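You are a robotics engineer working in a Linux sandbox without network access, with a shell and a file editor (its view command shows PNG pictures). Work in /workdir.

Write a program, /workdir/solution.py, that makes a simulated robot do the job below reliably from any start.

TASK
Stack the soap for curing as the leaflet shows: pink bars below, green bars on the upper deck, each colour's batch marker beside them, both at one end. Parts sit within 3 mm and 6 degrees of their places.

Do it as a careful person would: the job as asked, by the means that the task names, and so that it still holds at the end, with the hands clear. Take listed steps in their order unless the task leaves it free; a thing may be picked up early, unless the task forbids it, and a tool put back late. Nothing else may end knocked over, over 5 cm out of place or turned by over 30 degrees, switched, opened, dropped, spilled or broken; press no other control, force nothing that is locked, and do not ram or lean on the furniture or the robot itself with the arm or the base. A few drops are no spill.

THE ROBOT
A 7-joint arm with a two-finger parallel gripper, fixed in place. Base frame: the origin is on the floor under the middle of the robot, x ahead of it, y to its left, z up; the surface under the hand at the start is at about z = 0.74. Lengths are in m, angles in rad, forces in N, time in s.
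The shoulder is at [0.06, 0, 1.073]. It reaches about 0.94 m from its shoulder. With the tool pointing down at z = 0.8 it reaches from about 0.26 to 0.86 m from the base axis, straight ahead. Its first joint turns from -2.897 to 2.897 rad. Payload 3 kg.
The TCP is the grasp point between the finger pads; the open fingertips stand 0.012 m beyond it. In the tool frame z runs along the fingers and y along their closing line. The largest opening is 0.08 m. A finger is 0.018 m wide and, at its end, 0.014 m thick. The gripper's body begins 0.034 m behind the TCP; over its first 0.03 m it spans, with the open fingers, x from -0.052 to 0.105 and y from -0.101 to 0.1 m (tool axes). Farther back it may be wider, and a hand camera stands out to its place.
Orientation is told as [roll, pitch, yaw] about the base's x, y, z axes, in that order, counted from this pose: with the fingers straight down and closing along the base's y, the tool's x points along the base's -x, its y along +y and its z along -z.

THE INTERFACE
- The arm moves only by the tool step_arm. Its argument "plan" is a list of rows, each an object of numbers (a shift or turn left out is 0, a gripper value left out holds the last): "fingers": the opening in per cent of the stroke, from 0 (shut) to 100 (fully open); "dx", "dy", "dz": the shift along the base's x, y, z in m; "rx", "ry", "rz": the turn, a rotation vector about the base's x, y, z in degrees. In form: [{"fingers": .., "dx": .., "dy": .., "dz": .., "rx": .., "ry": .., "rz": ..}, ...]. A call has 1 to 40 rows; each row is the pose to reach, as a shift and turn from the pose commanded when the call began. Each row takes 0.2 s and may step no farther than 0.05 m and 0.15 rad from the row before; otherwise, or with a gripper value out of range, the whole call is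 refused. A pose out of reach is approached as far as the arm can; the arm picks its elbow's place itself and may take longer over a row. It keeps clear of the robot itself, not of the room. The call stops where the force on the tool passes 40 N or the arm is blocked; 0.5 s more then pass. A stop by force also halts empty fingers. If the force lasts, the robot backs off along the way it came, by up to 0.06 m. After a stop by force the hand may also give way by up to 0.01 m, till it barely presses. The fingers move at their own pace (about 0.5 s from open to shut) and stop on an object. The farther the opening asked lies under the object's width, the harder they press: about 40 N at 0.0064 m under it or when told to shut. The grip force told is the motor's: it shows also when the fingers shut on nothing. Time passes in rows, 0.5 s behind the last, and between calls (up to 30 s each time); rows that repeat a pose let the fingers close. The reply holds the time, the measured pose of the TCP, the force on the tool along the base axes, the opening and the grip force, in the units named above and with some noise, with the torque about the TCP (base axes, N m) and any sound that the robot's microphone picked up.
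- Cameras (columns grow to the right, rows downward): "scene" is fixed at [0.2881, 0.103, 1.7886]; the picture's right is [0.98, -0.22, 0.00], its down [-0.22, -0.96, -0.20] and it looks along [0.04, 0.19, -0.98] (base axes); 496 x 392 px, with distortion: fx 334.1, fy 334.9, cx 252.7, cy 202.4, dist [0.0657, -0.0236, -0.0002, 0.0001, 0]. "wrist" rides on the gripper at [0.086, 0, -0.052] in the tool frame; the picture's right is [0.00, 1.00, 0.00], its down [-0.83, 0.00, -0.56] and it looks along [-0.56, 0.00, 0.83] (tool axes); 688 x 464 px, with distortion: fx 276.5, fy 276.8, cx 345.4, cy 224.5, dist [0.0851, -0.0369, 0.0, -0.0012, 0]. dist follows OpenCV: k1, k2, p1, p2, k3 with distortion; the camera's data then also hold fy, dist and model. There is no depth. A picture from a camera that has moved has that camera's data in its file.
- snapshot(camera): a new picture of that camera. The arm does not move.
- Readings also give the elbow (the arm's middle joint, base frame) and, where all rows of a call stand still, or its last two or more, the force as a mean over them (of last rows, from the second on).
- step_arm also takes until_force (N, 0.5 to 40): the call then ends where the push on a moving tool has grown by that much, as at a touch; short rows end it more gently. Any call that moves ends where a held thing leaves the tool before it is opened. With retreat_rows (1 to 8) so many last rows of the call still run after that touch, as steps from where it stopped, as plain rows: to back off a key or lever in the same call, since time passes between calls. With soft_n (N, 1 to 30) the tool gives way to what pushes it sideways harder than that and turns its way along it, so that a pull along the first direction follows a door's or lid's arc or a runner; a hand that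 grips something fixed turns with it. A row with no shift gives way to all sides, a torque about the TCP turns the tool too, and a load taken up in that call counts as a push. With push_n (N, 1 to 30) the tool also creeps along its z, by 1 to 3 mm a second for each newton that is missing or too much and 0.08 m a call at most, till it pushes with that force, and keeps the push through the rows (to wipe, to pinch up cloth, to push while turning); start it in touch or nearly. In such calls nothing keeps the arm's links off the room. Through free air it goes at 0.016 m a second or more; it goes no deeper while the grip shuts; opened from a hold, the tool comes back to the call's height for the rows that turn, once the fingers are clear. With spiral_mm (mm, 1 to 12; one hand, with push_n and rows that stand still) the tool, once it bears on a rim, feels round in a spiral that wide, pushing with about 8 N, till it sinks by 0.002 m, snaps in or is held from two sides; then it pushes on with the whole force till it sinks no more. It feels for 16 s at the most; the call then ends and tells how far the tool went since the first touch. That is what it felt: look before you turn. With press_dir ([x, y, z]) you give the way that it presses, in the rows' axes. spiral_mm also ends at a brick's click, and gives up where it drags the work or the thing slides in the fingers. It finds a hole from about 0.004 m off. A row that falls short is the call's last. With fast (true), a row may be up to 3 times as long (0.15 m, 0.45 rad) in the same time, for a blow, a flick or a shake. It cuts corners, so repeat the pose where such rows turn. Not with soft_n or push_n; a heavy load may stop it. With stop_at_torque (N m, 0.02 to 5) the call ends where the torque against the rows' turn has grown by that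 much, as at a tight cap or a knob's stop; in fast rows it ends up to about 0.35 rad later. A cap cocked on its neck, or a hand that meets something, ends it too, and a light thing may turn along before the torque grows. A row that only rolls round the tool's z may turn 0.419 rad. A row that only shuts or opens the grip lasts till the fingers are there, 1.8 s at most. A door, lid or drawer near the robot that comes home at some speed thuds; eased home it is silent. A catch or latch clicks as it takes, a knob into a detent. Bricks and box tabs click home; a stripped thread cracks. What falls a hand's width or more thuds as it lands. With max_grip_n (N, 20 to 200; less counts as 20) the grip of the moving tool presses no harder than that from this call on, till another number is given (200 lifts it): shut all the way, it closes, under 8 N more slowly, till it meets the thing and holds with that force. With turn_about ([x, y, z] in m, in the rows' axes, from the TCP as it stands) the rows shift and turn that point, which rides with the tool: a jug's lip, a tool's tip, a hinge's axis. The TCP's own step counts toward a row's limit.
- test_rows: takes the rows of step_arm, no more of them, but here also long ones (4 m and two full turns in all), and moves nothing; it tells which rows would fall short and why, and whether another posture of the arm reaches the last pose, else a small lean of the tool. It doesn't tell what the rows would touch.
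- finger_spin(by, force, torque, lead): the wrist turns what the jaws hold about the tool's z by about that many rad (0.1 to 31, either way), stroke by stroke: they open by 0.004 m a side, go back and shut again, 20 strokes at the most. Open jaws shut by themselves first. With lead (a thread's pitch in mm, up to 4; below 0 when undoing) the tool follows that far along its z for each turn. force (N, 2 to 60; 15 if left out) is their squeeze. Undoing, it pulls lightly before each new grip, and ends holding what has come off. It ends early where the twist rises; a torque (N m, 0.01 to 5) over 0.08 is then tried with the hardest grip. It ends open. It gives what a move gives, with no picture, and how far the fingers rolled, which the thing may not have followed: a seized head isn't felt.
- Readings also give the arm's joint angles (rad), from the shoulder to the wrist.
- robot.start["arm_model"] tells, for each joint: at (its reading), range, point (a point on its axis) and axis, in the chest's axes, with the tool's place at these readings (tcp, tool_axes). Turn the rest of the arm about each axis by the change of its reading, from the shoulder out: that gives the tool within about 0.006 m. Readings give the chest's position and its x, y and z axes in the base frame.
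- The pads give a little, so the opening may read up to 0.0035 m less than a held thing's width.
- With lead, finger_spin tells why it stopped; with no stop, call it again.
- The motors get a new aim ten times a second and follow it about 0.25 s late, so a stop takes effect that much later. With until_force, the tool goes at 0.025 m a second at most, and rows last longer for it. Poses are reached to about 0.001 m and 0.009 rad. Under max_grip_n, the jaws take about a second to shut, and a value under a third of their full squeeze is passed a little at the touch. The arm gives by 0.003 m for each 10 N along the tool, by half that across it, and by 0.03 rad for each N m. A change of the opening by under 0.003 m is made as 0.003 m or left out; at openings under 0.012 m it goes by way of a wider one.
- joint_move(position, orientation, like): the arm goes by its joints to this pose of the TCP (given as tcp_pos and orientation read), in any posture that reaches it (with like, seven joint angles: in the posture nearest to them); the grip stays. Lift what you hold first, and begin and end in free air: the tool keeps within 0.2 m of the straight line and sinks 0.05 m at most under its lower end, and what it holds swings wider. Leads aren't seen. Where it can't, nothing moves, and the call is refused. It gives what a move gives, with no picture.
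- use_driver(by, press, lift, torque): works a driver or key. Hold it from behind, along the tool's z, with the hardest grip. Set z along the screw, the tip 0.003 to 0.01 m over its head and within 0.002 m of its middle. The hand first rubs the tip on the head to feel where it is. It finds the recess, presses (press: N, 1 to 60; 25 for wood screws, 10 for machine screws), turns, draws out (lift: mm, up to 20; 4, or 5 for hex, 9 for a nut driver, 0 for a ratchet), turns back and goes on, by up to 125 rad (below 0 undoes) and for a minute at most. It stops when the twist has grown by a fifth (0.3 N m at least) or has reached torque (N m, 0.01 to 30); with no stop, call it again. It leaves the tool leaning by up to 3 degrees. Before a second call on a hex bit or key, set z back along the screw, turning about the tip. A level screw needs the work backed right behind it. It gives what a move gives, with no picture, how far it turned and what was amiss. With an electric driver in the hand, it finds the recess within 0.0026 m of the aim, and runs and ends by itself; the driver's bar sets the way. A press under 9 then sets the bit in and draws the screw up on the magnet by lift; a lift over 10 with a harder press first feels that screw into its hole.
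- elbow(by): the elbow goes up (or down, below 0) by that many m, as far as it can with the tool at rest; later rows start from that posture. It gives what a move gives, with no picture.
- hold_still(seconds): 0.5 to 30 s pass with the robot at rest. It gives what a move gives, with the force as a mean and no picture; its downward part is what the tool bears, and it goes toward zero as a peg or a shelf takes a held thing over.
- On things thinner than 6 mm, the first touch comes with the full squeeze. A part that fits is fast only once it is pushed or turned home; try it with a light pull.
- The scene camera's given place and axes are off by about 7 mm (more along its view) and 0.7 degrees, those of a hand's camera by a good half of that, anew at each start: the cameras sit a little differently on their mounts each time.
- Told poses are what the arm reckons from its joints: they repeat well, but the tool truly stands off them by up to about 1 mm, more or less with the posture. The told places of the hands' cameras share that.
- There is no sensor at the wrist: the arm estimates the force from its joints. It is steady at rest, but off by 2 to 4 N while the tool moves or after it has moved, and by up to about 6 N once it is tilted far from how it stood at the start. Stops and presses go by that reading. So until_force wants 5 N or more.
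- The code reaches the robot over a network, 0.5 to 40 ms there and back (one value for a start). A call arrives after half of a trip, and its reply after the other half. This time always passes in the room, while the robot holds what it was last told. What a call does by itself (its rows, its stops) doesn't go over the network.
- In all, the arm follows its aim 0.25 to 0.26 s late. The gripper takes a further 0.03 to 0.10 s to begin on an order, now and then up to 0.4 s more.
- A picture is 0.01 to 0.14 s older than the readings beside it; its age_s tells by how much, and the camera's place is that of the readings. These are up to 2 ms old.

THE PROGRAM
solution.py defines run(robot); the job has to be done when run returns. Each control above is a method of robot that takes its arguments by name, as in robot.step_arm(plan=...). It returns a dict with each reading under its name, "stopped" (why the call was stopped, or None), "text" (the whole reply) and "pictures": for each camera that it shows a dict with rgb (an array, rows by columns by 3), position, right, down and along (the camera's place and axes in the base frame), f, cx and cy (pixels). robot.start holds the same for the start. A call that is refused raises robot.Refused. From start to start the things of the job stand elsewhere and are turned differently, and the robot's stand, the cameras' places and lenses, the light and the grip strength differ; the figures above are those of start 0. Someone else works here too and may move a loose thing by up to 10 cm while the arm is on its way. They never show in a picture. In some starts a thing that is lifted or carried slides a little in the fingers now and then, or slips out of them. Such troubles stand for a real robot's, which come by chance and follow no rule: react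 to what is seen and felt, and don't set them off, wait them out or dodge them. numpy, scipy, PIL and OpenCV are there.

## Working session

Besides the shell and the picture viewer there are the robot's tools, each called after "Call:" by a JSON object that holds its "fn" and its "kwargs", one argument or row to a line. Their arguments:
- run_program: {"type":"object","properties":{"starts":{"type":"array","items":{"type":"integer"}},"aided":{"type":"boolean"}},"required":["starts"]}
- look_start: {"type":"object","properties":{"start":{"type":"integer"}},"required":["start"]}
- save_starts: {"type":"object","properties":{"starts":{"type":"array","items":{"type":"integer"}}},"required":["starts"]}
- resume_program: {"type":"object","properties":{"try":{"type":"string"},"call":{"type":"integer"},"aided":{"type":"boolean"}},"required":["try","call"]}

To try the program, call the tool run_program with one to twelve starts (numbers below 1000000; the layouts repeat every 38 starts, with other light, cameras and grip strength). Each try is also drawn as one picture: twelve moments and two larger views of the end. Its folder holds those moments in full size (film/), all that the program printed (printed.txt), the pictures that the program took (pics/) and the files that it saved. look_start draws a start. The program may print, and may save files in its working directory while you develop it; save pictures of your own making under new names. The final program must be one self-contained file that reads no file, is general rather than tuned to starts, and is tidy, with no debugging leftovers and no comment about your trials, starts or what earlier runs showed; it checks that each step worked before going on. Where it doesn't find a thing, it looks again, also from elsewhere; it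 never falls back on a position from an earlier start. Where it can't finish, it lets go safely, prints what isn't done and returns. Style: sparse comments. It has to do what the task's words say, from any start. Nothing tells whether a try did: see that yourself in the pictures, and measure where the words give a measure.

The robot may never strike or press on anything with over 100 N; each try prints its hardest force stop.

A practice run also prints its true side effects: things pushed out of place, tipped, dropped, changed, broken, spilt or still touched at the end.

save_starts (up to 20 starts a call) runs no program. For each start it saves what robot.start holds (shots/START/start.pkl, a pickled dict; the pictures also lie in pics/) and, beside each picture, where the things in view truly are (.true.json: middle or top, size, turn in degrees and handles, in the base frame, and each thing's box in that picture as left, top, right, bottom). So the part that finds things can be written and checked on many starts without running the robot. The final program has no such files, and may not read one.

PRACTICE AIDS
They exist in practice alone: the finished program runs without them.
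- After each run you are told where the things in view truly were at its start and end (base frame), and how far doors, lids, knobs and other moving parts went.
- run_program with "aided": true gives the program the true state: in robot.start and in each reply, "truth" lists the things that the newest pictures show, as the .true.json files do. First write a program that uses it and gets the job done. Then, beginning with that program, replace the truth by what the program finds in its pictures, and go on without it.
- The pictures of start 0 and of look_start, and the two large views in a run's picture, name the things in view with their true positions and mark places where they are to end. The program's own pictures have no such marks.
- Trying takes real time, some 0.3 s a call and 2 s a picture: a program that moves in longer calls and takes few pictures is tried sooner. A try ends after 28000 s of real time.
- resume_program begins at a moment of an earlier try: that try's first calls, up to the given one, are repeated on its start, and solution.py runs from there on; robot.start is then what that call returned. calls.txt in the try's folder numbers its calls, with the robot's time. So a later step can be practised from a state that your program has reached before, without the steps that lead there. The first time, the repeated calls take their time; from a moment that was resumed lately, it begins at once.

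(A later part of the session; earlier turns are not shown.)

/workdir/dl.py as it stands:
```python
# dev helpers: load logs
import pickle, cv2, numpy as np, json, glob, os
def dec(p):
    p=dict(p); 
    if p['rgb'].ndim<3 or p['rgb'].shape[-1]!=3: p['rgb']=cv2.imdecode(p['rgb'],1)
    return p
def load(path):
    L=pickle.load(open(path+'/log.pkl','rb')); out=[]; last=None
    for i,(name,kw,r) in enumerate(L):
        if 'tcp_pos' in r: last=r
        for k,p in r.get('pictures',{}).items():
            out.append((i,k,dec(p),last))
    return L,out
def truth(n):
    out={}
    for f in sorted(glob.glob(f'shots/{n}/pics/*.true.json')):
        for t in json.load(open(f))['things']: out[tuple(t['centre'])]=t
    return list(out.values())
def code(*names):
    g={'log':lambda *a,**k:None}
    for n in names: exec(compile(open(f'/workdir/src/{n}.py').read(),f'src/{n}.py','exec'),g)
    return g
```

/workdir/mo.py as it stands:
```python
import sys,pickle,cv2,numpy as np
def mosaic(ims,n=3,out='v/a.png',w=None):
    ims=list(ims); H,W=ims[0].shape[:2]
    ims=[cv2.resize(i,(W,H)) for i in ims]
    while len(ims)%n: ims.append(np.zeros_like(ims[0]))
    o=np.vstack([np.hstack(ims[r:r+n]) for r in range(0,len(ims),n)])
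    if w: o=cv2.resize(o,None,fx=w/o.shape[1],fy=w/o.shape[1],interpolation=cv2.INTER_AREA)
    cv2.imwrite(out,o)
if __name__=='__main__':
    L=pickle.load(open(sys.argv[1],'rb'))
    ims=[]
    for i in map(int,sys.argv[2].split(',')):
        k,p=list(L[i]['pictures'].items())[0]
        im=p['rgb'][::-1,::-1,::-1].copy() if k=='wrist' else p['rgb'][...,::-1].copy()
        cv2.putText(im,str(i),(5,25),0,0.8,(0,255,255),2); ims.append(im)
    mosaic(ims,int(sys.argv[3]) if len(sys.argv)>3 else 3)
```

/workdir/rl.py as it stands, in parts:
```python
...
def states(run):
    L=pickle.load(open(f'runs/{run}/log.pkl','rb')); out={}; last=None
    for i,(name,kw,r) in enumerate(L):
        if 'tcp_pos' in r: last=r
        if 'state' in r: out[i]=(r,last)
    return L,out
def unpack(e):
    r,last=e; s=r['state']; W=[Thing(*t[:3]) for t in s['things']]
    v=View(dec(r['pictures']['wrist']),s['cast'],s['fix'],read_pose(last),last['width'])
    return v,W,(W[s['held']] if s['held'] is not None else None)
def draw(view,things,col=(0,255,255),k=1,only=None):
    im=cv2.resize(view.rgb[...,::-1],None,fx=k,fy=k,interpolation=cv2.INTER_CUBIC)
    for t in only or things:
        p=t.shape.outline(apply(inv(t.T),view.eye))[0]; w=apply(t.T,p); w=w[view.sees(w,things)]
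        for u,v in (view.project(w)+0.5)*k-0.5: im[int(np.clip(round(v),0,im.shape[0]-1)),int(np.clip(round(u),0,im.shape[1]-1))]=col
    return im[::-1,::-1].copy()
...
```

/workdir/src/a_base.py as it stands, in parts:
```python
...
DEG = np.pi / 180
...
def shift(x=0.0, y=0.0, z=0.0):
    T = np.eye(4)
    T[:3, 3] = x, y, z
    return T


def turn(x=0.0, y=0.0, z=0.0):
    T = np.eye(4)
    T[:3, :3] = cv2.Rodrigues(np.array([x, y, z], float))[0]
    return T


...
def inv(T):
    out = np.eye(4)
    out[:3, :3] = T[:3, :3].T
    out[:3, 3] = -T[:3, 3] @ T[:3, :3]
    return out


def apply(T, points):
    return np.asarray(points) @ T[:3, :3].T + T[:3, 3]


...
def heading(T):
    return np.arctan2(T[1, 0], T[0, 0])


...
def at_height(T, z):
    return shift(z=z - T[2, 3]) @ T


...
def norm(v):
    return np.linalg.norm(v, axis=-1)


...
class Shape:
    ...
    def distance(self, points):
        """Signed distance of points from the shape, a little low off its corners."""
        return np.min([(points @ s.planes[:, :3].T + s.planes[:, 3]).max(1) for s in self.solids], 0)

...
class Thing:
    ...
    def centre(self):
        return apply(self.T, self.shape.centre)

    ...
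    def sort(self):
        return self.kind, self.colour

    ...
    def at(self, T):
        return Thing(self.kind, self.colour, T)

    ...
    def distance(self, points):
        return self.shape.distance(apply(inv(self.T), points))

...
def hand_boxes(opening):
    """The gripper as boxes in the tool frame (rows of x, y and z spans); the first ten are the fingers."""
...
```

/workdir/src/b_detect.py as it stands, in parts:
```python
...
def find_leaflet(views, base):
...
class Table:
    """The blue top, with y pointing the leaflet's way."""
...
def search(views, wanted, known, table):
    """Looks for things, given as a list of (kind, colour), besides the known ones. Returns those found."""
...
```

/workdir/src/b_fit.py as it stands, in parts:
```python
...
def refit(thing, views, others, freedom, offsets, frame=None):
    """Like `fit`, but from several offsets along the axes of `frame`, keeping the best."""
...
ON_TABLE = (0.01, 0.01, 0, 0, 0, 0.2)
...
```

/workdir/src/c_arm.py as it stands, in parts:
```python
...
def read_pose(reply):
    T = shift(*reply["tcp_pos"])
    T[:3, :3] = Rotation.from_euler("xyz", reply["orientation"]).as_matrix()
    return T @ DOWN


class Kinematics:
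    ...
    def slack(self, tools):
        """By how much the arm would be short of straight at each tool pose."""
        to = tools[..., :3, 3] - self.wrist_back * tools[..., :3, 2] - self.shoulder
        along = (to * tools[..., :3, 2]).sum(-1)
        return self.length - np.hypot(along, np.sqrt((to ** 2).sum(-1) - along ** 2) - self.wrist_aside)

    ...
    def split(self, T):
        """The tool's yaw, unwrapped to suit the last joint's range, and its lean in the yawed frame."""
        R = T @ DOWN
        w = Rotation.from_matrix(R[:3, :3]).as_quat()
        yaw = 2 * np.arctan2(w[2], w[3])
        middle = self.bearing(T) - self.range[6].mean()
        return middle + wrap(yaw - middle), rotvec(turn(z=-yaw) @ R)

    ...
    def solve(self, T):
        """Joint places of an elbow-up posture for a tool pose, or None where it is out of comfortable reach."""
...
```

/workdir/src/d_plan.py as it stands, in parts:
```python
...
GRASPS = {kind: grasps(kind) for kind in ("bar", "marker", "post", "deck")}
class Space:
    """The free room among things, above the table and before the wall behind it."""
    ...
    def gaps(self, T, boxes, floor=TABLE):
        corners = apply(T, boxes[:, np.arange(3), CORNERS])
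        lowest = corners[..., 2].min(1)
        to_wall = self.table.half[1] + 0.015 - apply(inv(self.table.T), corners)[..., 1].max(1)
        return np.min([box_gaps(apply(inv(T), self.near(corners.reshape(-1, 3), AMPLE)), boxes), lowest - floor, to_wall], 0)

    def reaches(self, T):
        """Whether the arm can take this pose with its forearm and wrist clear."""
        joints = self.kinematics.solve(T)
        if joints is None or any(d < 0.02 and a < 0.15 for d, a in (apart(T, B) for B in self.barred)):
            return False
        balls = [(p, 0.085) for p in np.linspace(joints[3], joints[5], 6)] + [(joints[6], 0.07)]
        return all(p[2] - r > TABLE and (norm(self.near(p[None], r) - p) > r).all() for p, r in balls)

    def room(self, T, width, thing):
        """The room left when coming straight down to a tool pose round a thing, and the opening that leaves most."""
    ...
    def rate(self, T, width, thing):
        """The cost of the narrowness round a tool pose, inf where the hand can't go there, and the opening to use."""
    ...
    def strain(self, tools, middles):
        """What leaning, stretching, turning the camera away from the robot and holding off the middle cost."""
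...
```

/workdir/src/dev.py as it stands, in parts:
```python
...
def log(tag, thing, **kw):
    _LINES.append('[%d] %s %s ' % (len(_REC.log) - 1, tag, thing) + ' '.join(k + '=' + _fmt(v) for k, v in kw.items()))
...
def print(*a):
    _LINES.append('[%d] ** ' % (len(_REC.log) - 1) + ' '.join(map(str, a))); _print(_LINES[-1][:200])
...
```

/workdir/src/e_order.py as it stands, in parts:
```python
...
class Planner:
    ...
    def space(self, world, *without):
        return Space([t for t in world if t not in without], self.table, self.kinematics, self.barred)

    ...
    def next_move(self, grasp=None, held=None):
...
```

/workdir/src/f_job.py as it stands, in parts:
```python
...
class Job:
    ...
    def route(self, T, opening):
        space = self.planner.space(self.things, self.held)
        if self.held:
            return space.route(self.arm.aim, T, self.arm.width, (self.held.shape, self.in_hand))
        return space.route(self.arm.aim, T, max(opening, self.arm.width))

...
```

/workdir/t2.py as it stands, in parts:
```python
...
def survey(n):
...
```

View /workdir/runs/011_start53/film.png

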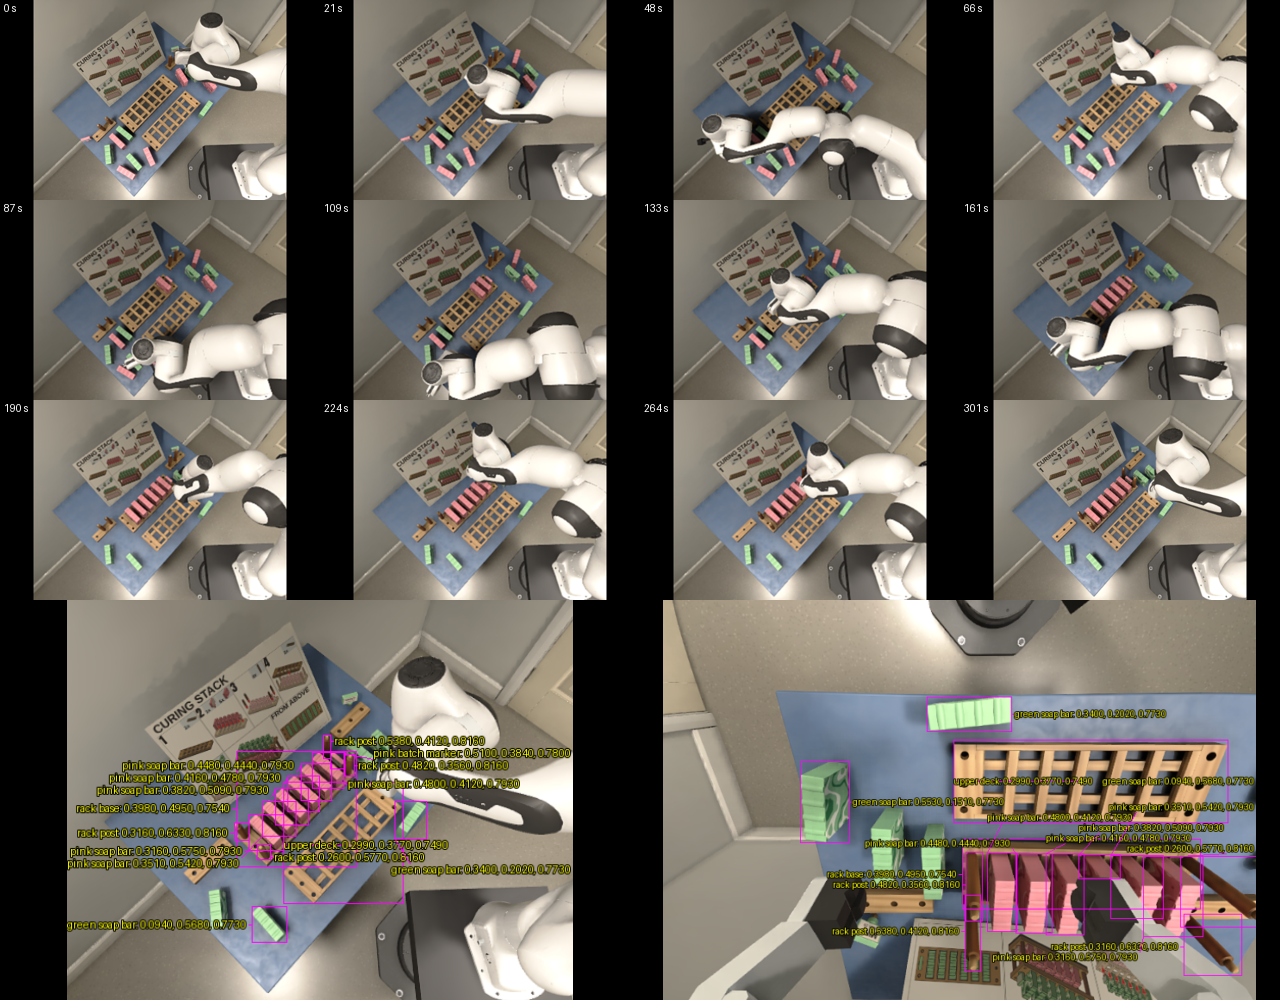

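```bash
cd /workdir; grep -h "deck" runs/010_*/log.txt runs/011_start39/log.txt | grep -v "locate\|stock" | cut -c1-150; python - <<'E'
import pickle,numpy as np
L=pickle.load(open('runs/011_start53/log.pkl','rb'))
for i in range(171,176):
    n,kw,r=L[i]; print(i,n,len(kw.get('plan',[])),r.get('tcp_pos'),r.get('width'),r.get('finger_force'),r.get('force'),r.get('moment'),r.get('stopped'))
print(L[173][2]['text'])
E
cat > t20.py <<'E'
from rl import *
globals().update(code('a_base','b_find','b_fit','b_detect','c_arm','d_plan','e_order'))
def world(run,i=None):
    L,S=states(run); i=i or [k for k in sorted(S) if len(S[k][0]['state']['things'])>20][0]
    s=S[i][0]['state']; W=[Thing(*t[:3]) for t in s['things']]
    table=Table.__new__(Table); table.T=s['table']
    return L,W,table,Kinematics(L[0][2])
if __name__=='__main__':
  for run in sys.argv[1:]:
    L,W,table,kin=world(run); pl=Planner(W,table,kin); m=pl.next_move(); t=m.thing; G=m.grasp
    A=read_pose(L[19][2]); P=t.T@G.before; B=at_height(P,max(P[2,3]+0.05,0.835)); sp=pl.space(W); op=pl.space(W,t).rate(P,G.span,t)[1]
    print(run,t,m.cost,np.round(B[:3,3],3),np.degrees(np.arccos(-B[2,2])),op,'route',bool(sp.route(A,B,0.08)),bool(sp.route(A,B,op)), 'A',np.round(A[:3,3],3))
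    for h in np.arange(B[2,3],1.25,0.025):
        T=at_height(B,h); print('  %.3f'%h,sp.reaches(T),'%.3f'%kin.slack(T),np.round(sp.gaps(T,hand_boxes(0.08)).min(),3),np.round(sp.gaps(T,hand_boxes(op)).min(),3),sp.reaches(at_height(A,h)))
E
python t20.py 011_start46 011_start57
```

```text
[112] MOVE post cost=0.01 to=deck
[235] MOVE deck cost=1.69 to=('deck', 'wood')
[239] grip deck width=15.60 off=(-0.0 -0.1 -0.2) r=(0.0 -0.1 -0.3)
[240] load deck kept=0.60 e=(0.5 0.4 -0.1) best=0.57 d=(0.2 0.8 0.1) r=(-0.0 -0.2 -0.0)
[243] load deck kept=0.61 e=(0.1 -0.0 -0.1) best=0.60 d=(0.3 0.8 -0.2) r=(0.0 -0.1 0.1)
[245] down deck off=(0.0 -0.1 -18.0) r=(0.0 -0.1 0.2) touched=True short=-0.10 f=(0.5 -0.1 -1.6)
[248] put deck sup=0.65 d=(-0.4 -0.1 0.0) r=(0.0 0.0 -0.1)
[167] MOVE deck cost=1.69 to=('deck', 'wood')
[171] grip deck width=15.90 off=(-0.6 0.2 -0.4) r=(0.0 0.0 0.0)
[172] load deck kept=0.58 e=(0.7 -0.1 -0.2) best=0.61 d=(0.6 -0.3 -0.1) r=(0.0 0.0 0.0)
[175] load deck kept=0.57 e=(-0.1 0.1 -0.2) best=0.61 d=(-0.7 -0.2 0.2) r=(0.0 -0.2 0.2)
[177] down deck off=(0.1 -0.2 -17.6) r=(0.1 -0.1 0.0) touched=False short=0.00 f=(-2.8 -0.1 4.2)
[180] put deck sup=0.68 d=(0.3 0.2 0.0) r=(0.0 0.0 -0.1)
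[155] MOVE deck cost=1.69 to=('deck', 'wood')
[159] grip deck width=15.80 off=(-0.5 -0.3 -0.3) r=(-0.0 -0.1 0.2)
[162] load deck first=0.66 sup=0.66 d=(0.6 -0.2 -0.3) r=(-0.0 0.1 -0.0)
[164] down deck off=(-0.3 0.4 -17.8) r=(0.1 0.1 -0.0) touched=True short=0.10 f=(0.2 -0.4 0.2)
[167] put deck sup=0.66 d=(0.0 -0.2 0.0) r=(0.0 0.0 -0.0)
171 step_arm 4 [0.2998, 0.3771, 0.7539] 0.0344 0.1 [-0.7, -0.1, 1.1] [-0.07, -0.11, 0.0] None
172 step_arm 1 [0.2998, 0.377, 0.7539] 0.0155 30.9 [-0.8, -0.3, 1.1] [-0.02, 0.06, 0.1] None
173 step_arm 2 [0.2997, 0.3769, 0.7739] 0.0 22.5 [0.6, 0.5, 1.7] [-0.28, 0.09, 0.02] stopped in row 2: the held thing left the tool; the commanded pose is now the measured one
174 step_arm 7 [0.2994, 0.3768, 0.8706] 0.0 22.2 [-0.3, -1.2, 1.5] [-0.04, -0.12, 0.06] None
175 step_arm 11 [0.1392, 0.4761, 1.0107] 0.0799 0.0 [0.2, -0.1, 1.3] [-0.18, -0.1, -0.09] None
clock: 275.7
tcp_pos: [0.2997, 0.3769, 0.7739]
orientation: [0.001, -0.002, 0.78]
force: [0.6, 0.5, 1.7]
moment: [-0.28, 0.09, 0.02]
width: 0.0
finger_force: 22.5
joint angles: [1.012, 0.375, -0.005, 2.543, 0.014, 0.22, 0.215]
elbow: [0.163, 0.1631, 1.3371]
joints allow a turn about the tool's z of: [2.618, -4.712]
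chest position: [0.0001, 0.0001, 1.073]
chest axes: [[1.0, 0.0, 0.0], [0.0, 1.0, 0.0], [0.0, 0.0, 1.0]]
stopped in row 2: the held thing left the tool; the commanded pose is now the measured one
011_start46 pink marker 2.1475429094524277 [0.205 0.786 0.836] 10.000000000000012 0.06 route False False A [0.444 0.238 1.011]
  0.836 True 0.008 0.025 0.025 True
  0.861 True 0.009 0.025 0.025 True
  0.886 True 0.009 0.025 0.025 True
  0.911 True 0.008 0.025 0.025 True
  0.936 True 0.006 0.025 0.025 True
  0.961 True 0.003 0.025 0.025 True
  0.986 False -0.000 0.025 0.025 True
  1.011 False -0.005 0.025 0.025 True
  1.036 False -0.010 0.025 0.025 True
  1.061 False -0.016 0.025 0.025 True
  1.086 False -0.023 0.025 0.025 True
  1.111 False -0.031 0.025 0.025 True
  1.136 False -0.039 0.025 0.025 True
  1.161 False -0.048 0.025 0.025 True
  1.186 False -0.058 0.025 0.025 True
  1.211 False -0.069 0.025 0.025 True
  1.236 False -0.080 0.025 0.025 True
011_start57 pink marker 1.3351928440509027 [0.325 0.747 0.835] 0.0 0.028 route False False A [0.434 0.173 1.011]
  0.835 True 0.014 0.025 0.025 True
  0.860 True 0.015 0.025 0.025 True
  0.885 True 0.014 0.025 0.025 True
  0.910 True 0.013 0.025 0.025 True
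  0.935 True 0.011 0.025 0.025 True
  0.960 True 0.008 0.025 0.025 True
  0.985 True 0.005 0.025 0.025 True
  1.010 False -0.000 0.025 0.025 True
  1.035 False -0.005 0.025 0.025 True
  1.060 False -0.012 0.025 0.025 True
  1.085 False -0.019 0.025 0.025 True
  1.110 False -0.027 0.025 0.025 True
  1.135 False -0.035 0.025 0.025 True
  1.160 False -0.044 0.025 0.025 True
  1.185 False -0.054 0.025 0.025 True
  1.210 False -0.065 0.025 0.025 True
  1.235 False -0.076 0.025 0.025 True
```

```bash
cd /workdir; for r in 39 42 53 54; do echo == $r; python - <<E
import re
for l in open('runs/011_start$r/log.txt'):
    if ' load ' in l:
        d=[float(x) for x in re.search(r'd=\((.*?)\)',l).group(1).split()]; r=[float(x) for x in re.search(r' r=\((.*?)\)',l).group(1).split()]
        if max(map(abs,d))>1.8 or max(map(abs,r))>1.5 or float(re.search(r'sup=(\S+)',l).group(1))<0.55: print(l.strip())
    if ' down ' in l and abs(float(re.search(r'short=(\S+)',l).group(1)))>1: print(l.strip())
    if ' put ' in l:
        d=[float(x) for x in re.search(r'd=\((.*?)\)',l).group(1).split()]
        if max(map(abs,d))>1.5 or float(re.search(r'sup=(\S+)',l).group(1))<0.6: print(l.strip())
    if 'SOUND' in l: print(l.strip())
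E
done
```

```text
== 39
[126] load post first=0.43 sup=0.51 d=(0.0 0.3 1.1) r=(-0.0 0.0 0.0)
== 42
== 53
[114] load green bar first=0.41 sup=0.91 d=(1.1 0.2 -2.0) r=(-0.0 0.1 0.0)
== 54
[27] load pink bar first=0.79 sup=0.84 d=(-0.5 0.3 -2.0) r=(0.1 0.3 -0.0)
[77] down pink bar off=(-0.2 -0.7 -13.3) r=(0.1 -0.0 -0.1) touched=True short=8.20 f=(-0.1 -0.4 -1.2)
[81] down pink bar off=(0.4 1.0 -12.7) r=(0.1 -0.0 -0.1) touched=True short=8.10 f=(0.6 0.3 -1.4)
[85] down pink bar off=(0.1 -0.2 -13.1) r=(0.1 -0.0 -0.1) touched=True short=8.00 f=(0.2 0.8 -2.2)
[99] load pink bar first=0.70 sup=0.83 d=(3.0 0.3 -1.4) r=(0.1 -0.9 0.0)
```

```bash
cd /workdir; sed -n '/\[68\]/,/\[104\]/p' runs/011_start54/log.txt | cut -c1-170; python rl.py 011_start54 $(python - <<'E'
from rl import *
L,S=states('011_start54'); print(','.join(str(k) for k in sorted(S) if 73<k<96))
E
) 3
```

```text
[68] put pink bar sup=0.86 d=(0.3 -0.1 0.0) r=(0.0 0.0 0.1)
[68] MOVE pink bar cost=3.06 to=('bar', 'pink')
[70] locate pink bar kept=0.84 best=0.86 moved=2.3mm/0.0°
[72] grip pink bar width=25.80 off=(-0.6 0.3 -0.6) r=(-0.1 -0.3 -0.4)
[75] load pink bar first=0.78 sup=0.78 d=(1.2 0.4 -1.3) r=(0.0 -0.0 -0.0)
[75] locate base kept=0.49 best=0.58 moved=0.6mm/0.1°
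[77] down pink bar off=(-0.2 -0.7 -13.3) r=(0.1 -0.0 -0.1) touched=True short=8.20 f=(-0.1 -0.4 -1.2)
[78] load pink bar first=0.73 sup=0.74 d=(1.7 0.3 -1.7) r=(0.0 -0.1 0.0)
[81] down pink bar off=(0.4 1.0 -12.7) r=(0.1 -0.0 -0.1) touched=True short=8.10 f=(0.6 0.3 -1.4)
[82] load pink bar first=0.75 sup=0.75 d=(1.0 0.2 -1.6) r=(0.0 0.4 -0.0)
[85] down pink bar off=(0.1 -0.2 -13.1) r=(0.1 -0.0 -0.1) touched=True short=8.00 f=(0.2 0.8 -2.2)
[86] load pink bar first=0.76 sup=0.76 d=(1.2 0.1 -1.6) r=(0.0 0.4 -0.0)
[89] down pink bar off=(-0.1 0.2 -13.5) r=(-0.3 -0.3 0.4) touched=True short=0.40 f=(-0.4 0.5 0.5)
[92] put pink bar sup=0.83 d=(0.6 -1.4 0.0) r=(0.0 0.0 -0.4)
[92] MOVE pink bar cost=3.22 to=('bar', 'pink')
[94] locate pink bar kept=0.86 best=0.89 moved=1.9mm/0.0°
[96] grip pink bar width=25.80 off=(-0.6 0.2 0.3) r=(-0.0 -0.4 0.1)
[99] load pink bar first=0.70 sup=0.83 d=(3.0 0.3 -1.4) r=(0.1 -0.9 0.0)
[99] locate base kept=0.46 best=0.59 moved=0.6mm/0.0°
[101] down pink bar off=(0.8 -0.3 -13.2) r=(0.0 -0.2 -0.1) touched=True short=0.06 f=(-0.9 0.8 0.0)
[104] put pink bar sup=0.90 d=(0.1 -1.3 0.0) r=(0.0 0.0 0.1)
```

View /workdir/v/a.png

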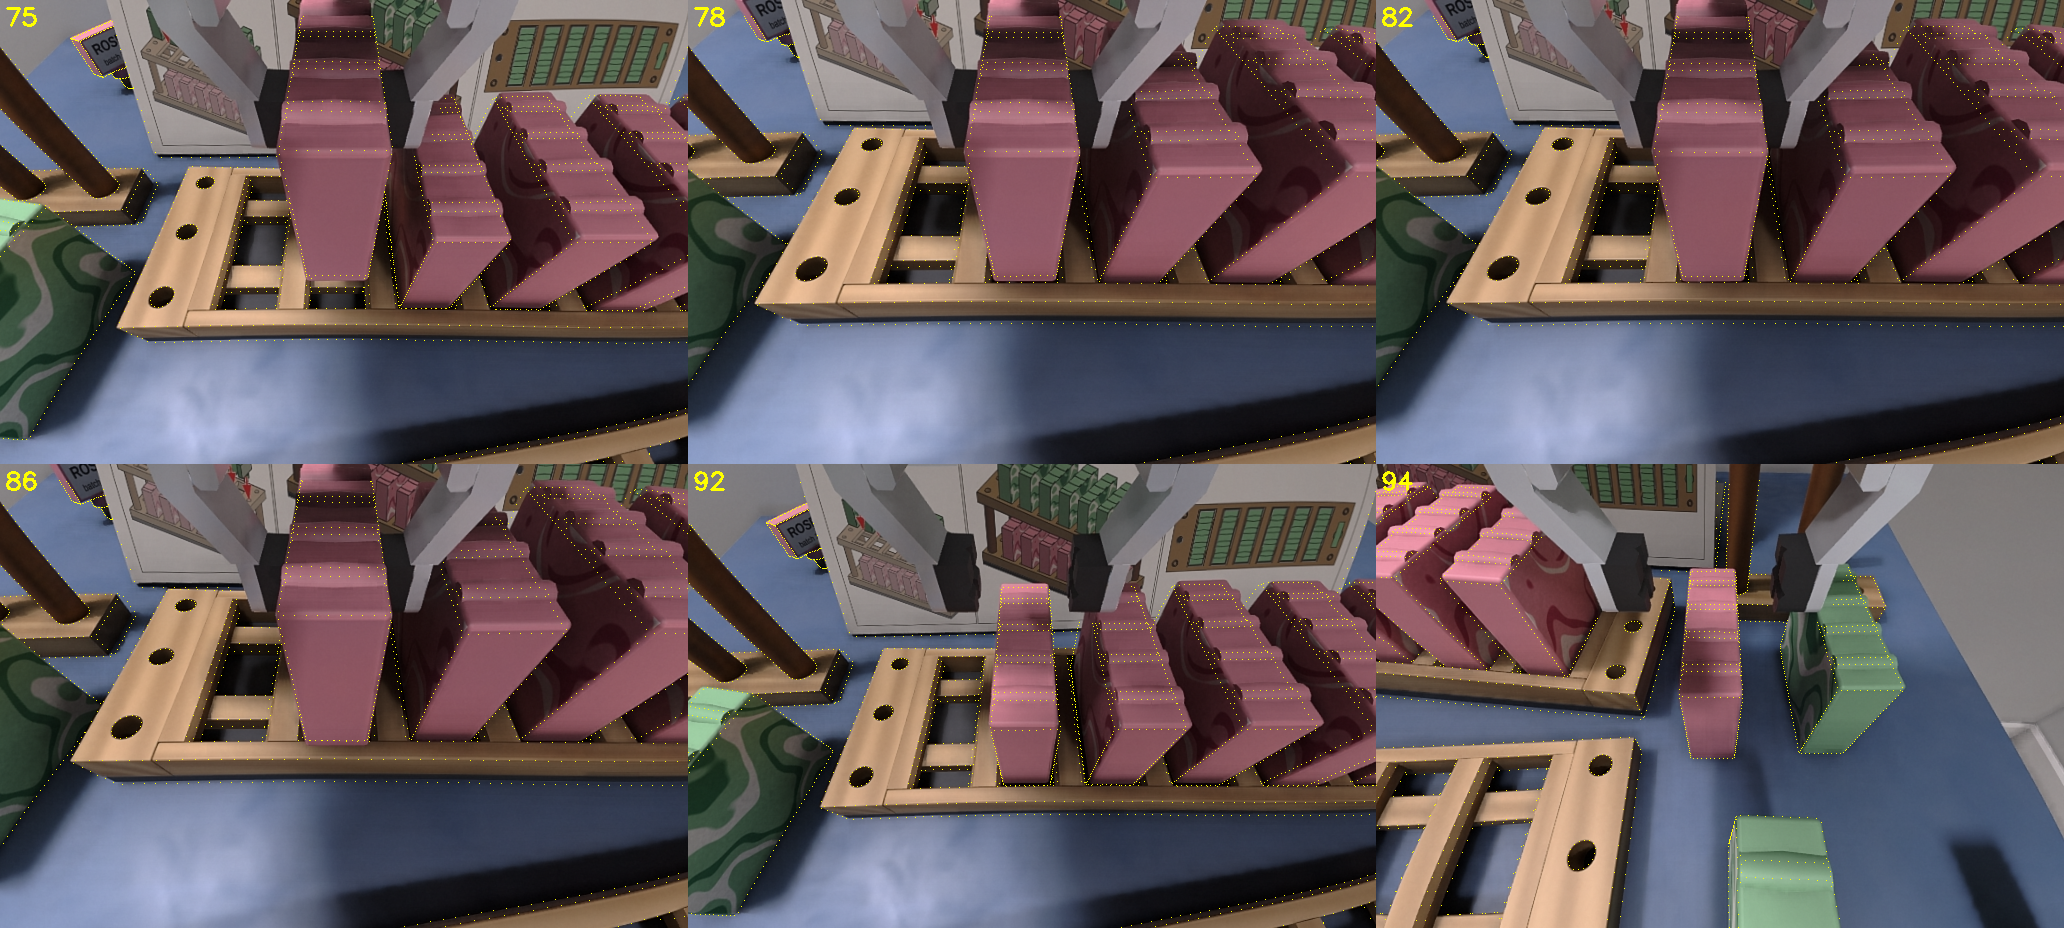

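```bash
cd /workdir; cat > t21.py <<'E'
from rl import *
import re
for run in sys.argv[1:]:
    L,S=states(run); lines=open(f'runs/{run}/log.txt').read().split('\n'); out=[]
    for k,l in enumerate(lines):
        m=re.match(r'\[(\d+)\] (\w+) (\w+) bar',l)
        if not m: continue
        i=int(m[1]); g=lambda key:np.array([float(x) for x in re.search(' '+key+r'=\((.*?)\)',l)[1].split()])
        if m[2]=='locate':
            v,W,h=unpack(S[i]); tool=v.tool; t0=min([t for t in W if t.kind=='bar' and not abs(t.T[2,3]-0.76)<0.005],key=lambda t:norm(t.centre-tool[:3,3])); t=t0.at(t0.T)
            refit(t,[v],[q for q in W if q is not t0],ON_TABLE,[(0,)*6]); loc=1000*(t.centre-t0.centre)@tool[:3,0]; load=None
        if m[2]=='grip': off=g('off')[0]
        if m[2]=='load' and load is None: load=g('d')
        if m[2]=='put':
            v,W,h=unpack(S[i]); t=min([t for t in W if t.kind=='bar'],key=lambda t:norm(t.centre-v.tool[:3,3]+(0,0,0.05)))
            out.append('%.1f/%.1f,%.1f/%.1f'%(loc,load[0],load[2],(t.T[:3,:3]@g('d'))@v.tool[:3,0]))
    print(run,'locate/load x,z/put:',*out)
E
python t21.py 011_start39 011_start42 011_start53 011_start54
```

```text
011_start39 locate/load x,z/put: -0.5/1.3,-1.3/-1.1 -1.2/0.6,-1.3/0.1 -1.3/0.3,-1.6/-0.3 -1.1/-0.2,-1.3/-0.3 -1.7/1.3,-1.8/-0.0 -0.7/0.1,-1.7/-1.1 -1.2/0.2,-1.6/-0.4 -1.4/0.3,-1.6/-0.6 -1.5/0.2,-1.5/0.0 -2.0/0.6,-1.6/0.2 -1.0/0.1,-1.8/-0.5 -0.6/0.0,-0.6/-0.9
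011_start42 locate/load x,z/put: -0.6/-0.7,-1.1/-0.9 -0.6/0.6,-1.1/0.2 -0.3/0.8,-1.5/-0.0 -0.5/0.4,-1.3/-0.1 -0.3/-0.8,-1.4/-0.6 -0.2/0.3,-1.2/-0.6
011_start53 locate/load x,z/put: -1.1/0.4,-1.1/-0.0 -1.1/0.5,-1.1/0.9 -0.0/0.4,-0.8/-0.6 -1.2/1.8,-1.0/0.4 -0.2/-1.0,-0.9/-0.7 -0.2/0.6,-1.2/0.2 -0.1/1.1,-2.0/-0.5
011_start54 locate/load x,z/put: 0.1/-0.5,-2.0/-0.2 -0.7/1.2,-1.8/0.4 -0.5/-1.1,-1.7/-1.1 -0.4/-0.1,-1.3/-0.1 -0.6/1.2,-1.3/-1.4 -0.3/3.0,-1.4/-1.3
```

```bash
cd /workdir; cat > t22.py <<'E'
from t20 import *
L,W,table,kin=world('011_start54'); pl=Planner(W,table,kin)
t=[t for t in W if t.sort==('marker','pink')][0]; print(t.T.round(3), 'table',(inv(table.T)@t.T)[:3,3], heading(table.T)/DEG)
fixed=[q for q in W if q.kind not in('bar','marker','post')]
sp=pl.space(fixed); res=[]
for g in GRASPS['marker']:
    T=t.T@g.before; s=sp.strain(T,t.centre)
    if np.isfinite(s):
        r=sp.room(T,g.span,t); res.append((round(float(s+g.cost),1),round(float(kin.slack(T)),3),round(np.degrees(np.arccos(-T[2,2]))),g.width,round(r[0],4),sp.reaches(T),sp.reaches(shift(z=0.08)@T)))
res.sort(); print(len(res)); [print(r) for r in res[:25]]
print(max(kin.slack(t.T@g.before) for g in GRASPS['marker']))
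L,W,table,kin=world('011_start42'); pl=Planner(W,table,kin); t=pl.deck
sp=pl.space([q for q in W if q.colour!='pink'],t)
for g in GRASPS['deck']:
    T=t.T@g.before; print(np.round(T[:3,3],3),sp.strain(T,t.centre),sp.room(T,g.span,t),sp.reaches(T),sp.reaches(shift(z=0.08)@T),kin.solve(T) is not None)
print(kin.range)
E
python t22.py; python rl.py 011_start54 5,7,100 3
```

```text
[[ 0.492 -0.871  0.     0.912]
 [ 0.871  0.492  0.     0.229]
 [ 0.     0.     1.     0.74 ]
 [ 0.     0.     0.     1.   ]] table [-0.27332297  0.18920897  0.        ] -89.70909174891402
296
(3.7, 0.01, 40, 0.012, np.float64(0.0), True, True)
(3.8, 0.001, 40, 0.012, np.float64(0.0), True, True)
(3.8, 0.003, 40, 0.012, np.float64(0.0), False, True)
(3.8, 0.005, 35, 0.012, np.float64(0.0), True, True)
(3.9, 0.005, 45, 0.012, np.float64(-0.0065), True, True)
(3.9, 0.008, 45, 0.012, np.float64(-0.0065), False, True)
(3.9, 0.01, 35, 0.012, np.float64(0.0), True, True)
(4.0, 0.005, 35, 0.012, np.float64(0.0), False, False)
(4.0, 0.01, 40, 0.012, np.float64(0.0), False, False)
(4.0, 0.012, 35, 0.012, np.float64(0.0), False, True)
(4.0, 0.015, 45, 0.012, np.float64(-0.0065), True, True)
(4.1, 0.003, 30, 0.012, np.float64(0.0), True, True)
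(4.1, 0.016, 40, 0.012, np.float64(0.0), True, True)
(4.2, 0.005, 30, 0.012, np.float64(0.0), False, True)
(4.2, 0.009, 34, 0.012, np.float64(0.0), False, True)
(4.2, 0.012, 38, 0.012, np.float64(0.0), False, True)
(4.2, 0.014, 45, 0.012, np.float64(-0.0065), False, True)
(4.3, 0.001, 40, 0.012, np.float64(0.0), True, True)
(4.3, 0.002, 34, 0.012, np.float64(0.0), False, False)
(4.3, 0.004, 29, 0.012, np.float64(0.0), False, True)
(4.3, 0.005, 38, 0.012, np.float64(0.0), False, True)
(4.3, 0.01, 29, 0.012, np.float64(0.0), False, True)
(4.3, 0.018, 40, 0.012, np.float64(0.0), False, True)
(4.4, 0.005, 45, 0.012, np.float64(0.0), True, True)
(4.4, 0.012, 40, 0.012, np.float64(0.0), False, False)
0.027356005093354785
[ 0.354 -0.053  0.754] 0.0011473430007762626 (np.float64(0.004800000000000024), 0.033) True False True
[ 0.354 -0.053  0.754] 1.0268277567729631 (np.float64(0.004800000000000024), 0.033) True False True
[ 0.349 -0.053  0.754] 0.016811604296807572 (np.float64(0.004800000000000024), 0.033) True False True
[ 0.349 -0.053  0.754] 1.0412884294057796 (np.float64(0.004800000000000024), 0.033) True False True
[ 0.359 -0.054  0.754] 0.016734994326548357 (np.float64(0.004800000000000024), 0.033) True False True
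[ 0.359 -0.054  0.754] 1.0435796291211368 (np.float64(0.004800000000000024), 0.033) True False True
[[-2.86234  2.86234]
 [-1.72788  1.72788]
 [-2.86234  2.86234]
 [ 0.10472  3.03687]
 [-2.86234  2.86234]
 [-0.57596  3.12414]
 [-3.64774  2.07694]]Traceback (most recent call last):
  File "/workdir/rl.py", line 25, in <module>
    v,W,h=unpack(S[i]); im=draw(v,W); cv2.putText(im,str(i),(5,25),0,0.8,(0,255,255),2); ims.append(im)
                 ~^^^
KeyError: 100
```

```bash
cd /workdir; python - <<'E'
from rl import *
from mo import mosaic
L,S=states('011_start54'); v,W,h=unpack(S[22]); ks=sorted(S)[:4]; ims=[]
for i in ks[2:4]:
    e=S[i]; e[0]['state']=dict(e[0]['state'],fix=S[22][0]['state']['fix']); v,_,_=unpack(e); ims.append(draw(v,W))
mosaic(ims,2); print((inv(S[22][0]['state']['table'])@W[2].T).round(3))
E
cat t8.py | head -40
```

```text
[[ 1.     0.017  0.    -0.005]
 [-0.017  1.     0.     0.075]
 [ 0.     0.     1.     0.   ]
 [ 0.     0.     0.     1.   ]]
import sys,time
from dl import *
globals().update(code('a_base','b_find','b_fit','b_detect','c_arm','d_plan'))
from mo import mosaic
def topview(W,F,kin=None,hands=(),k=750):
    im=np.full((600,660,3),255,'u1')
    px=lambda p:(apply(inv(F),p)[...,:2]*(k,-k)+(330,260)).astype(int)
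    for t in W:
        col=dict(pink=(180,130,255),green=(80,200,80),wood=(90,170,220),brown=(20,50,130),white=(150,150,150))[t.colour]
        for s in t.shape.solids: cv2.fillConvexPoly(im,cv2.convexHull(px(apply(t.T,s.corners))),col)
    if kin is not None:
        c=px(kin.shoulder)
        for r in .3,.8,.9: cv2.circle(im,tuple(map(int,c)),int(r*k),(0,0,0),1)
    for T,o in hands:
        for b in hand_boxes(o): cv2.polylines(im,[cv2.convexHull(px(apply(T,b[np.arange(3),CORNERS])))],True,(255,0,0),1)
    return im
if __name__=='__main__':
    ims=[]
    for n in map(int,sys.argv[1:]):
        L,P=load(f'runs/007_start{n}'); kin=Kinematics(L[0][2])
        W=[Thing(*w) for w in pickle.load(open(f'/tmp/world{n}.pkl','rb'))]
        im=topview(sorted(W,key=lambda t:t.centre[2]),W[2].T@shift(y=-0.07),kin); cv2.putText(im,str(n),(5,25),0,0.8,(0,0,0),2); ims.append(im)
        print(n,[(str(t),round(norm(t.centre[:2]-kin.shoulder[:2]),3),round((heading(t.T)-kin.bearing(t.T))/DEG%180)) for t in W if t.kind=='marker'])
    mosaic(ims,3)
```

View /workdir/v/a.png

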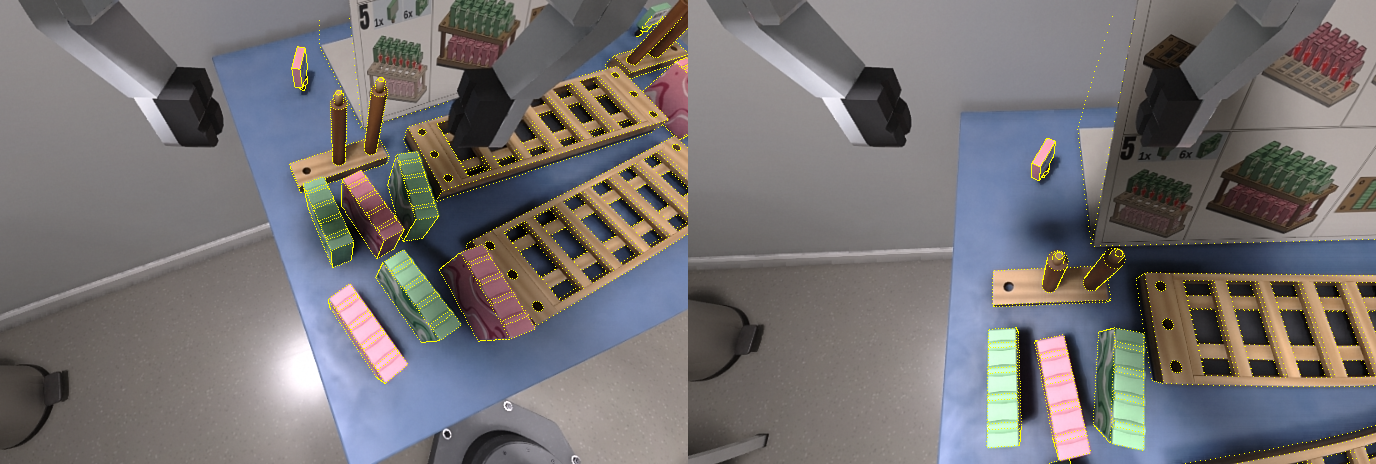

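```bash
cd /workdir; cat > mkw.py <<'E'
from t20 import *
import t2
out={}
for n in (0,2,3,5,6,7,9,10,13,14,17,18):
    L,P=load(f'runs/007_start{n}'); st={k:v for k,v in L[0][2].items() if k!='pictures'}
    views,base,deck=t2.survey(n); lf=find_leaflet(views,base); tb=Table(views,lf)
    Wn=[('post','brown')]*4+[('bar','pink')]*6+[('bar','green')]*6+[('marker','pink'),('marker','green')]+[('holder','wood')]*2
    W=[base,deck,lf]; W+=search(views,Wn,W,tb)
    out[n]=(st,[(t.kind,t.colour,t.T) for t in W],tb.T,read_pose(L[-2][2]))
for n in (39,42,46,49,50,53,54,57):
    L,W,table,kin=world(f'011_start{n}'); st={k:v for k,v in L[0][2].items() if k!='pictures'}
    out[n-38]=(st,[(t.kind,t.colour,t.T) for t in W],table.T,read_pose(L[19][2]))
pickle.dump(out,open('worlds.pkl','wb'))
for n,(st,W,tb,A) in sorted(out.items()):
    f=lambda T:'(%.3f %.3f %4.0f)'%(*(inv(tb)@T)[:2,3],heading(inv(tb)@T)/DEG%180)
    print(n,len(W),'sh',np.round(apply(inv(tb),Kinematics(st).shoulder),3),'base',f(W[0][2]),'deck',f(W[1][2]),'leaf',f(W[2][2]),*[c[0]+f(T) for k,c,T in sorted(W,key=lambda w:w[1]) if k=='marker'])
E
python mkw.py
```

```text
0 23 sh [ 0.047 -0.579  0.333] base (-0.002 -0.034  180) deck (-0.005 -0.176    4) leaf (-0.004 0.088  178) g(0.297 0.166   64) p(-0.316 -0.002  135)
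1 23 sh [-0.047 -0.583  0.333] base (-0.010 -0.012  175) deck (0.002 -0.178    4) leaf (0.024 0.089  177) g(0.335 0.161  115) p(-0.309 0.110  119)
2 23 sh [-0.008 -0.632  0.333] base (0.004 -0.002  176) deck (-0.005 -0.194    2) leaf (0.004 0.088    0) g(0.360 0.053  157) p(-0.265 0.101   86)
3 23 sh [ 0.005 -0.68   0.333] base (-0.007 -0.061  180) deck (0.016 -0.216    1) leaf (0.010 0.088  179) g(0.358 0.129  178) p(-0.280 0.132   67)
4 23 sh [-0.051 -0.514  0.333] base (-0.013 -0.010  178) deck (0.004 -0.220  175) leaf (-0.009 0.080  178) g(0.295 0.124  149) p(-0.331 0.192   89)
5 23 sh [ 0.105 -0.581  0.333] base (0.013 -0.018    6) deck (-0.004 -0.209  171) leaf (-0.050 0.084    0) g(0.324 0.128   75) p(-0.362 0.041   77)
6 23 sh [ 0.051 -0.678  0.333] base (-0.002 -0.005  175) deck (-0.001 -0.207  173) leaf (-0.018 0.095    2) g(0.366 0.041   61) p(-0.316 0.119   47)
7 23 sh [ 0.051 -0.631  0.333] base (0.010 -0.022  170) deck (-0.006 -0.197    2) leaf (-0.007 0.092  177) g(0.324 0.059  146) p(-0.343 0.094   73)
8 23 sh [ 0.1   -0.633  0.333] base (0.011 -0.014    7) deck (-0.014 -0.165    2) leaf (-0.025 0.088    1) g(0.328 -0.007   28) p(-0.357 0.022   38)
9 23 sh [-0.286 -0.572  0.333] base (0.005 -0.048  178) deck (0.007 -0.207    2) leaf (-0.059 0.090  178) g(0.337 0.065  150) p(-0.334 0.199  129)
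10 23 sh [-0.1   -0.662  0.333] base (-0.006 -0.002  175) deck (0.002 -0.191  165) leaf (-0.035 0.085    0) g(0.345 0.076   64) p(-0.355 0.186   28)
11 23 sh [-0.179 -0.574  0.333] base (0.002 -0.019   10) deck (-0.002 -0.201    7) leaf (0.014 0.090  180) g(0.329 0.098   42) p(-0.257 0.211  170)
12 23 sh [ 0.045 -0.632  0.333] base (-0.006 -0.057    2) deck (0.014 -0.209  178) leaf (0.022 0.078    3) g(0.382 -0.077   11) p(-0.324 0.059  173)
13 23 sh [-0.051 -0.579  0.333] base (-0.010 -0.019    4) deck (-0.009 -0.237    2) leaf (0.007 0.071  178) g(0.259 0.107  103) p(-0.349 0.005   58)
14 23 sh [-0.102 -0.58   0.333] base (0.003 -0.035  173) deck (-0.012 -0.214  175) leaf (-0.025 0.088  177) g(0.350 0.015  151) p(-0.302 0.169   22)
15 23 sh [ 0.097 -0.633  0.333] base (-0.013 -0.044  180) deck (0.000 -0.196  180) leaf (0.043 0.085  176) g(0.318 0.065   59) p(-0.364 0.047   60)
16 23 sh [-0.049 -0.664  0.333] base (0.001 -0.030  177) deck (0.006 -0.186    5) leaf (-0.005 0.075  179) g(0.314 0.085   94) p(-0.273 0.189  150)
17 23 sh [ 0.007 -0.561  0.333] base (0.016 -0.021  173) deck (0.007 -0.215    1) leaf (-0.020 0.080    1) g(0.267 0.183   95) p(-0.351 0.047  140)
18 23 sh [-0.096 -0.509  0.333] base (0.004 -0.004  178) deck (0.012 -0.206    3) leaf (-0.025 0.080  180) g(0.331 0.138   58) p(-0.359 0.028  113)
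19 23 sh [ 0.    -0.631  0.333] base (-0.013 -0.034  175) deck (-0.012 -0.201  177) leaf (-0.022 0.071    1) g(0.283 0.168   79) p(-0.335 0.085  104)
```

```bash
cd /workdir; cat > t23.py <<'E'
import sys,time
from dl import *
globals().update(code('a_base','b_find','b_fit','b_detect','c_arm','d_plan','e_order'))
WS=pickle.load(open('worlds.pkl','rb'))
def get(n):
    st,W,tb,A=WS[n]; table=Table.__new__(Table); table.T=tb.copy()
    return [Thing(k,c,T.copy()) for k,c,T in W],table,Kinematics(st),A
def best(sp,t,ways):
    first=np.array([g.cost for g in ways])+sp.strain(t.T@np.array([g.before for g in ways]),t.centre)
    for i in np.argsort(first):
        if not np.isfinite(first[i]): return None
        if np.isfinite(sp.rate(t.T@ways[i].before,ways[i].span,t)[0]): return first[i],ways[i]
if __name__=='__main__':
    rng=np.random.default_rng(int(sys.argv[1])); bad=[]; N=int(sys.argv[2]); print(len(GRASPS['marker']))
    for k in range(N):
        n=rng.integers(20); W,table,kin,A=get(n); fixed=[t for t in W if t.kind not in('bar','marker','post')]
        while True:
            x,y,yaw=rng.choice((-1,1))*rng.uniform(.255,.37),rng.uniform(0.09,.215),rng.uniform(0,np.pi)
            t=Thing('marker','pink',table.T@shift(x,y)@turn(z=yaw)); r=norm((t.centre-kin.shoulder)[:2])
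            if min(q.distance(t.cloud).min() for q in fixed)>0.012 and r<0.89: break
        b=best(Space(fixed,table,kin),t,GRASPS['marker'])
        if not b: bad.append((int(n),round(x,3),round(y,3),round(yaw/DEG),round(r,3),round(W[2].distance(t.centre[None])[0],3)))
    print(len(bad),'of',N); [print(*b) for b in bad]
E
(time python t23.py 1 150 > /tmp/a.txt) 2>&1 | grep real & python t23.py 2 150 > /tmp/b.txt; wait; cat /tmp/a.txt /tmp/b.txt; python - <<'E'
from t23 import *
for n in range(20):
    W,table,kin,A=get(n); print(n,[(round(norm((t.centre-kin.shoulder)[:2]),3),round(W[2].distance(t.centre[None])[0],3)) for t in W if t.kind=='marker'])
E
```

```text
real	0m9.324s
4182
7 of 150
6 0.258 0.184 97 0.887 0.068
6 -0.27 0.138 61 0.878 0.038
15 0.297 0.2 37 0.857 0.034
11 0.26 0.193 168 0.884 0.033
14 0.274 0.193 140 0.859 0.081
16 0.268 0.158 112 0.881 0.059
12 0.286 0.173 167 0.84 0.057
4182
14 of 150
16 -0.289 0.192 17 0.889 0.075
10 -0.326 0.194 90 0.885 0.079
10 -0.296 0.177 16 0.861 0.05
6 -0.274 0.135 16 0.876 0.042
5 -0.361 0.171 17 0.885 0.099
12 0.256 0.186 25 0.844 0.027
11 0.26 0.179 138 0.871 0.034
16 0.276 0.146 154 0.873 0.068
10 -0.3 0.196 155 0.88 0.054
19 -0.282 0.202 97 0.879 0.046
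5 -0.318 0.178 126 0.869 0.056
19 -0.279 0.188 14 0.865 0.043
13 0.265 0.175 173 0.818 0.042
3 0.273 0.148 145 0.87 0.05
0 [(np.float64(0.786), np.float64(0.086)), (np.float64(0.658), np.float64(0.108))]
1 [(np.float64(0.836), np.float64(0.094)), (np.float64(0.74), np.float64(0.122))]
2 [(np.float64(0.778), np.float64(0.144)), (np.float64(0.776), np.float64(0.057))]
3 [(np.float64(0.883), np.float64(0.135)), (np.float64(0.861), np.float64(0.079))]
4 [(np.float64(0.725), np.float64(0.09)), (np.float64(0.759), np.float64(0.113))]
5 [(np.float64(0.778), np.float64(0.099)), (np.float64(0.742), np.float64(0.162))]
6 [(np.float64(0.878), np.float64(0.084)), (np.float64(0.785), np.float64(0.17))]
7 [(np.float64(0.825), np.float64(0.123)), (np.float64(0.742), np.float64(0.121))]
8 [(np.float64(0.667), np.float64(0.14)), (np.float64(0.799), np.float64(0.121))]
9 [(np.float64(0.891), np.float64(0.185)), (np.float64(0.773), np.float64(0.066))]
10 [(np.float64(0.885), np.float64(0.108)), (np.float64(0.861), np.float64(0.167))]
11 [(np.float64(0.843), np.float64(0.102)), (np.float64(0.789), np.float64(0.06))]
12 [(np.float64(0.783), np.float64(0.134)), (np.float64(0.649), np.float64(0.165))]
13 [(np.float64(0.753), np.float64(0.039)), (np.float64(0.656), np.float64(0.142))]
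14 [(np.float64(0.747), np.float64(0.166)), (np.float64(0.775), np.float64(0.069))]
15 [(np.float64(0.821), np.float64(0.191)), (np.float64(0.732), np.float64(0.064))]
16 [(np.float64(0.832), np.float64(0.106)), (np.float64(0.882), np.float64(0.059))]
17 [(np.float64(0.705), np.float64(0.119)), (np.float64(0.787), np.float64(0.077))]
18 [(np.float64(0.598), np.float64(0.122)), (np.float64(0.776), np.float64(0.144))]
19 [(np.float64(0.791), np.float64(0.101)), (np.float64(0.847), np.float64(0.094))]
```

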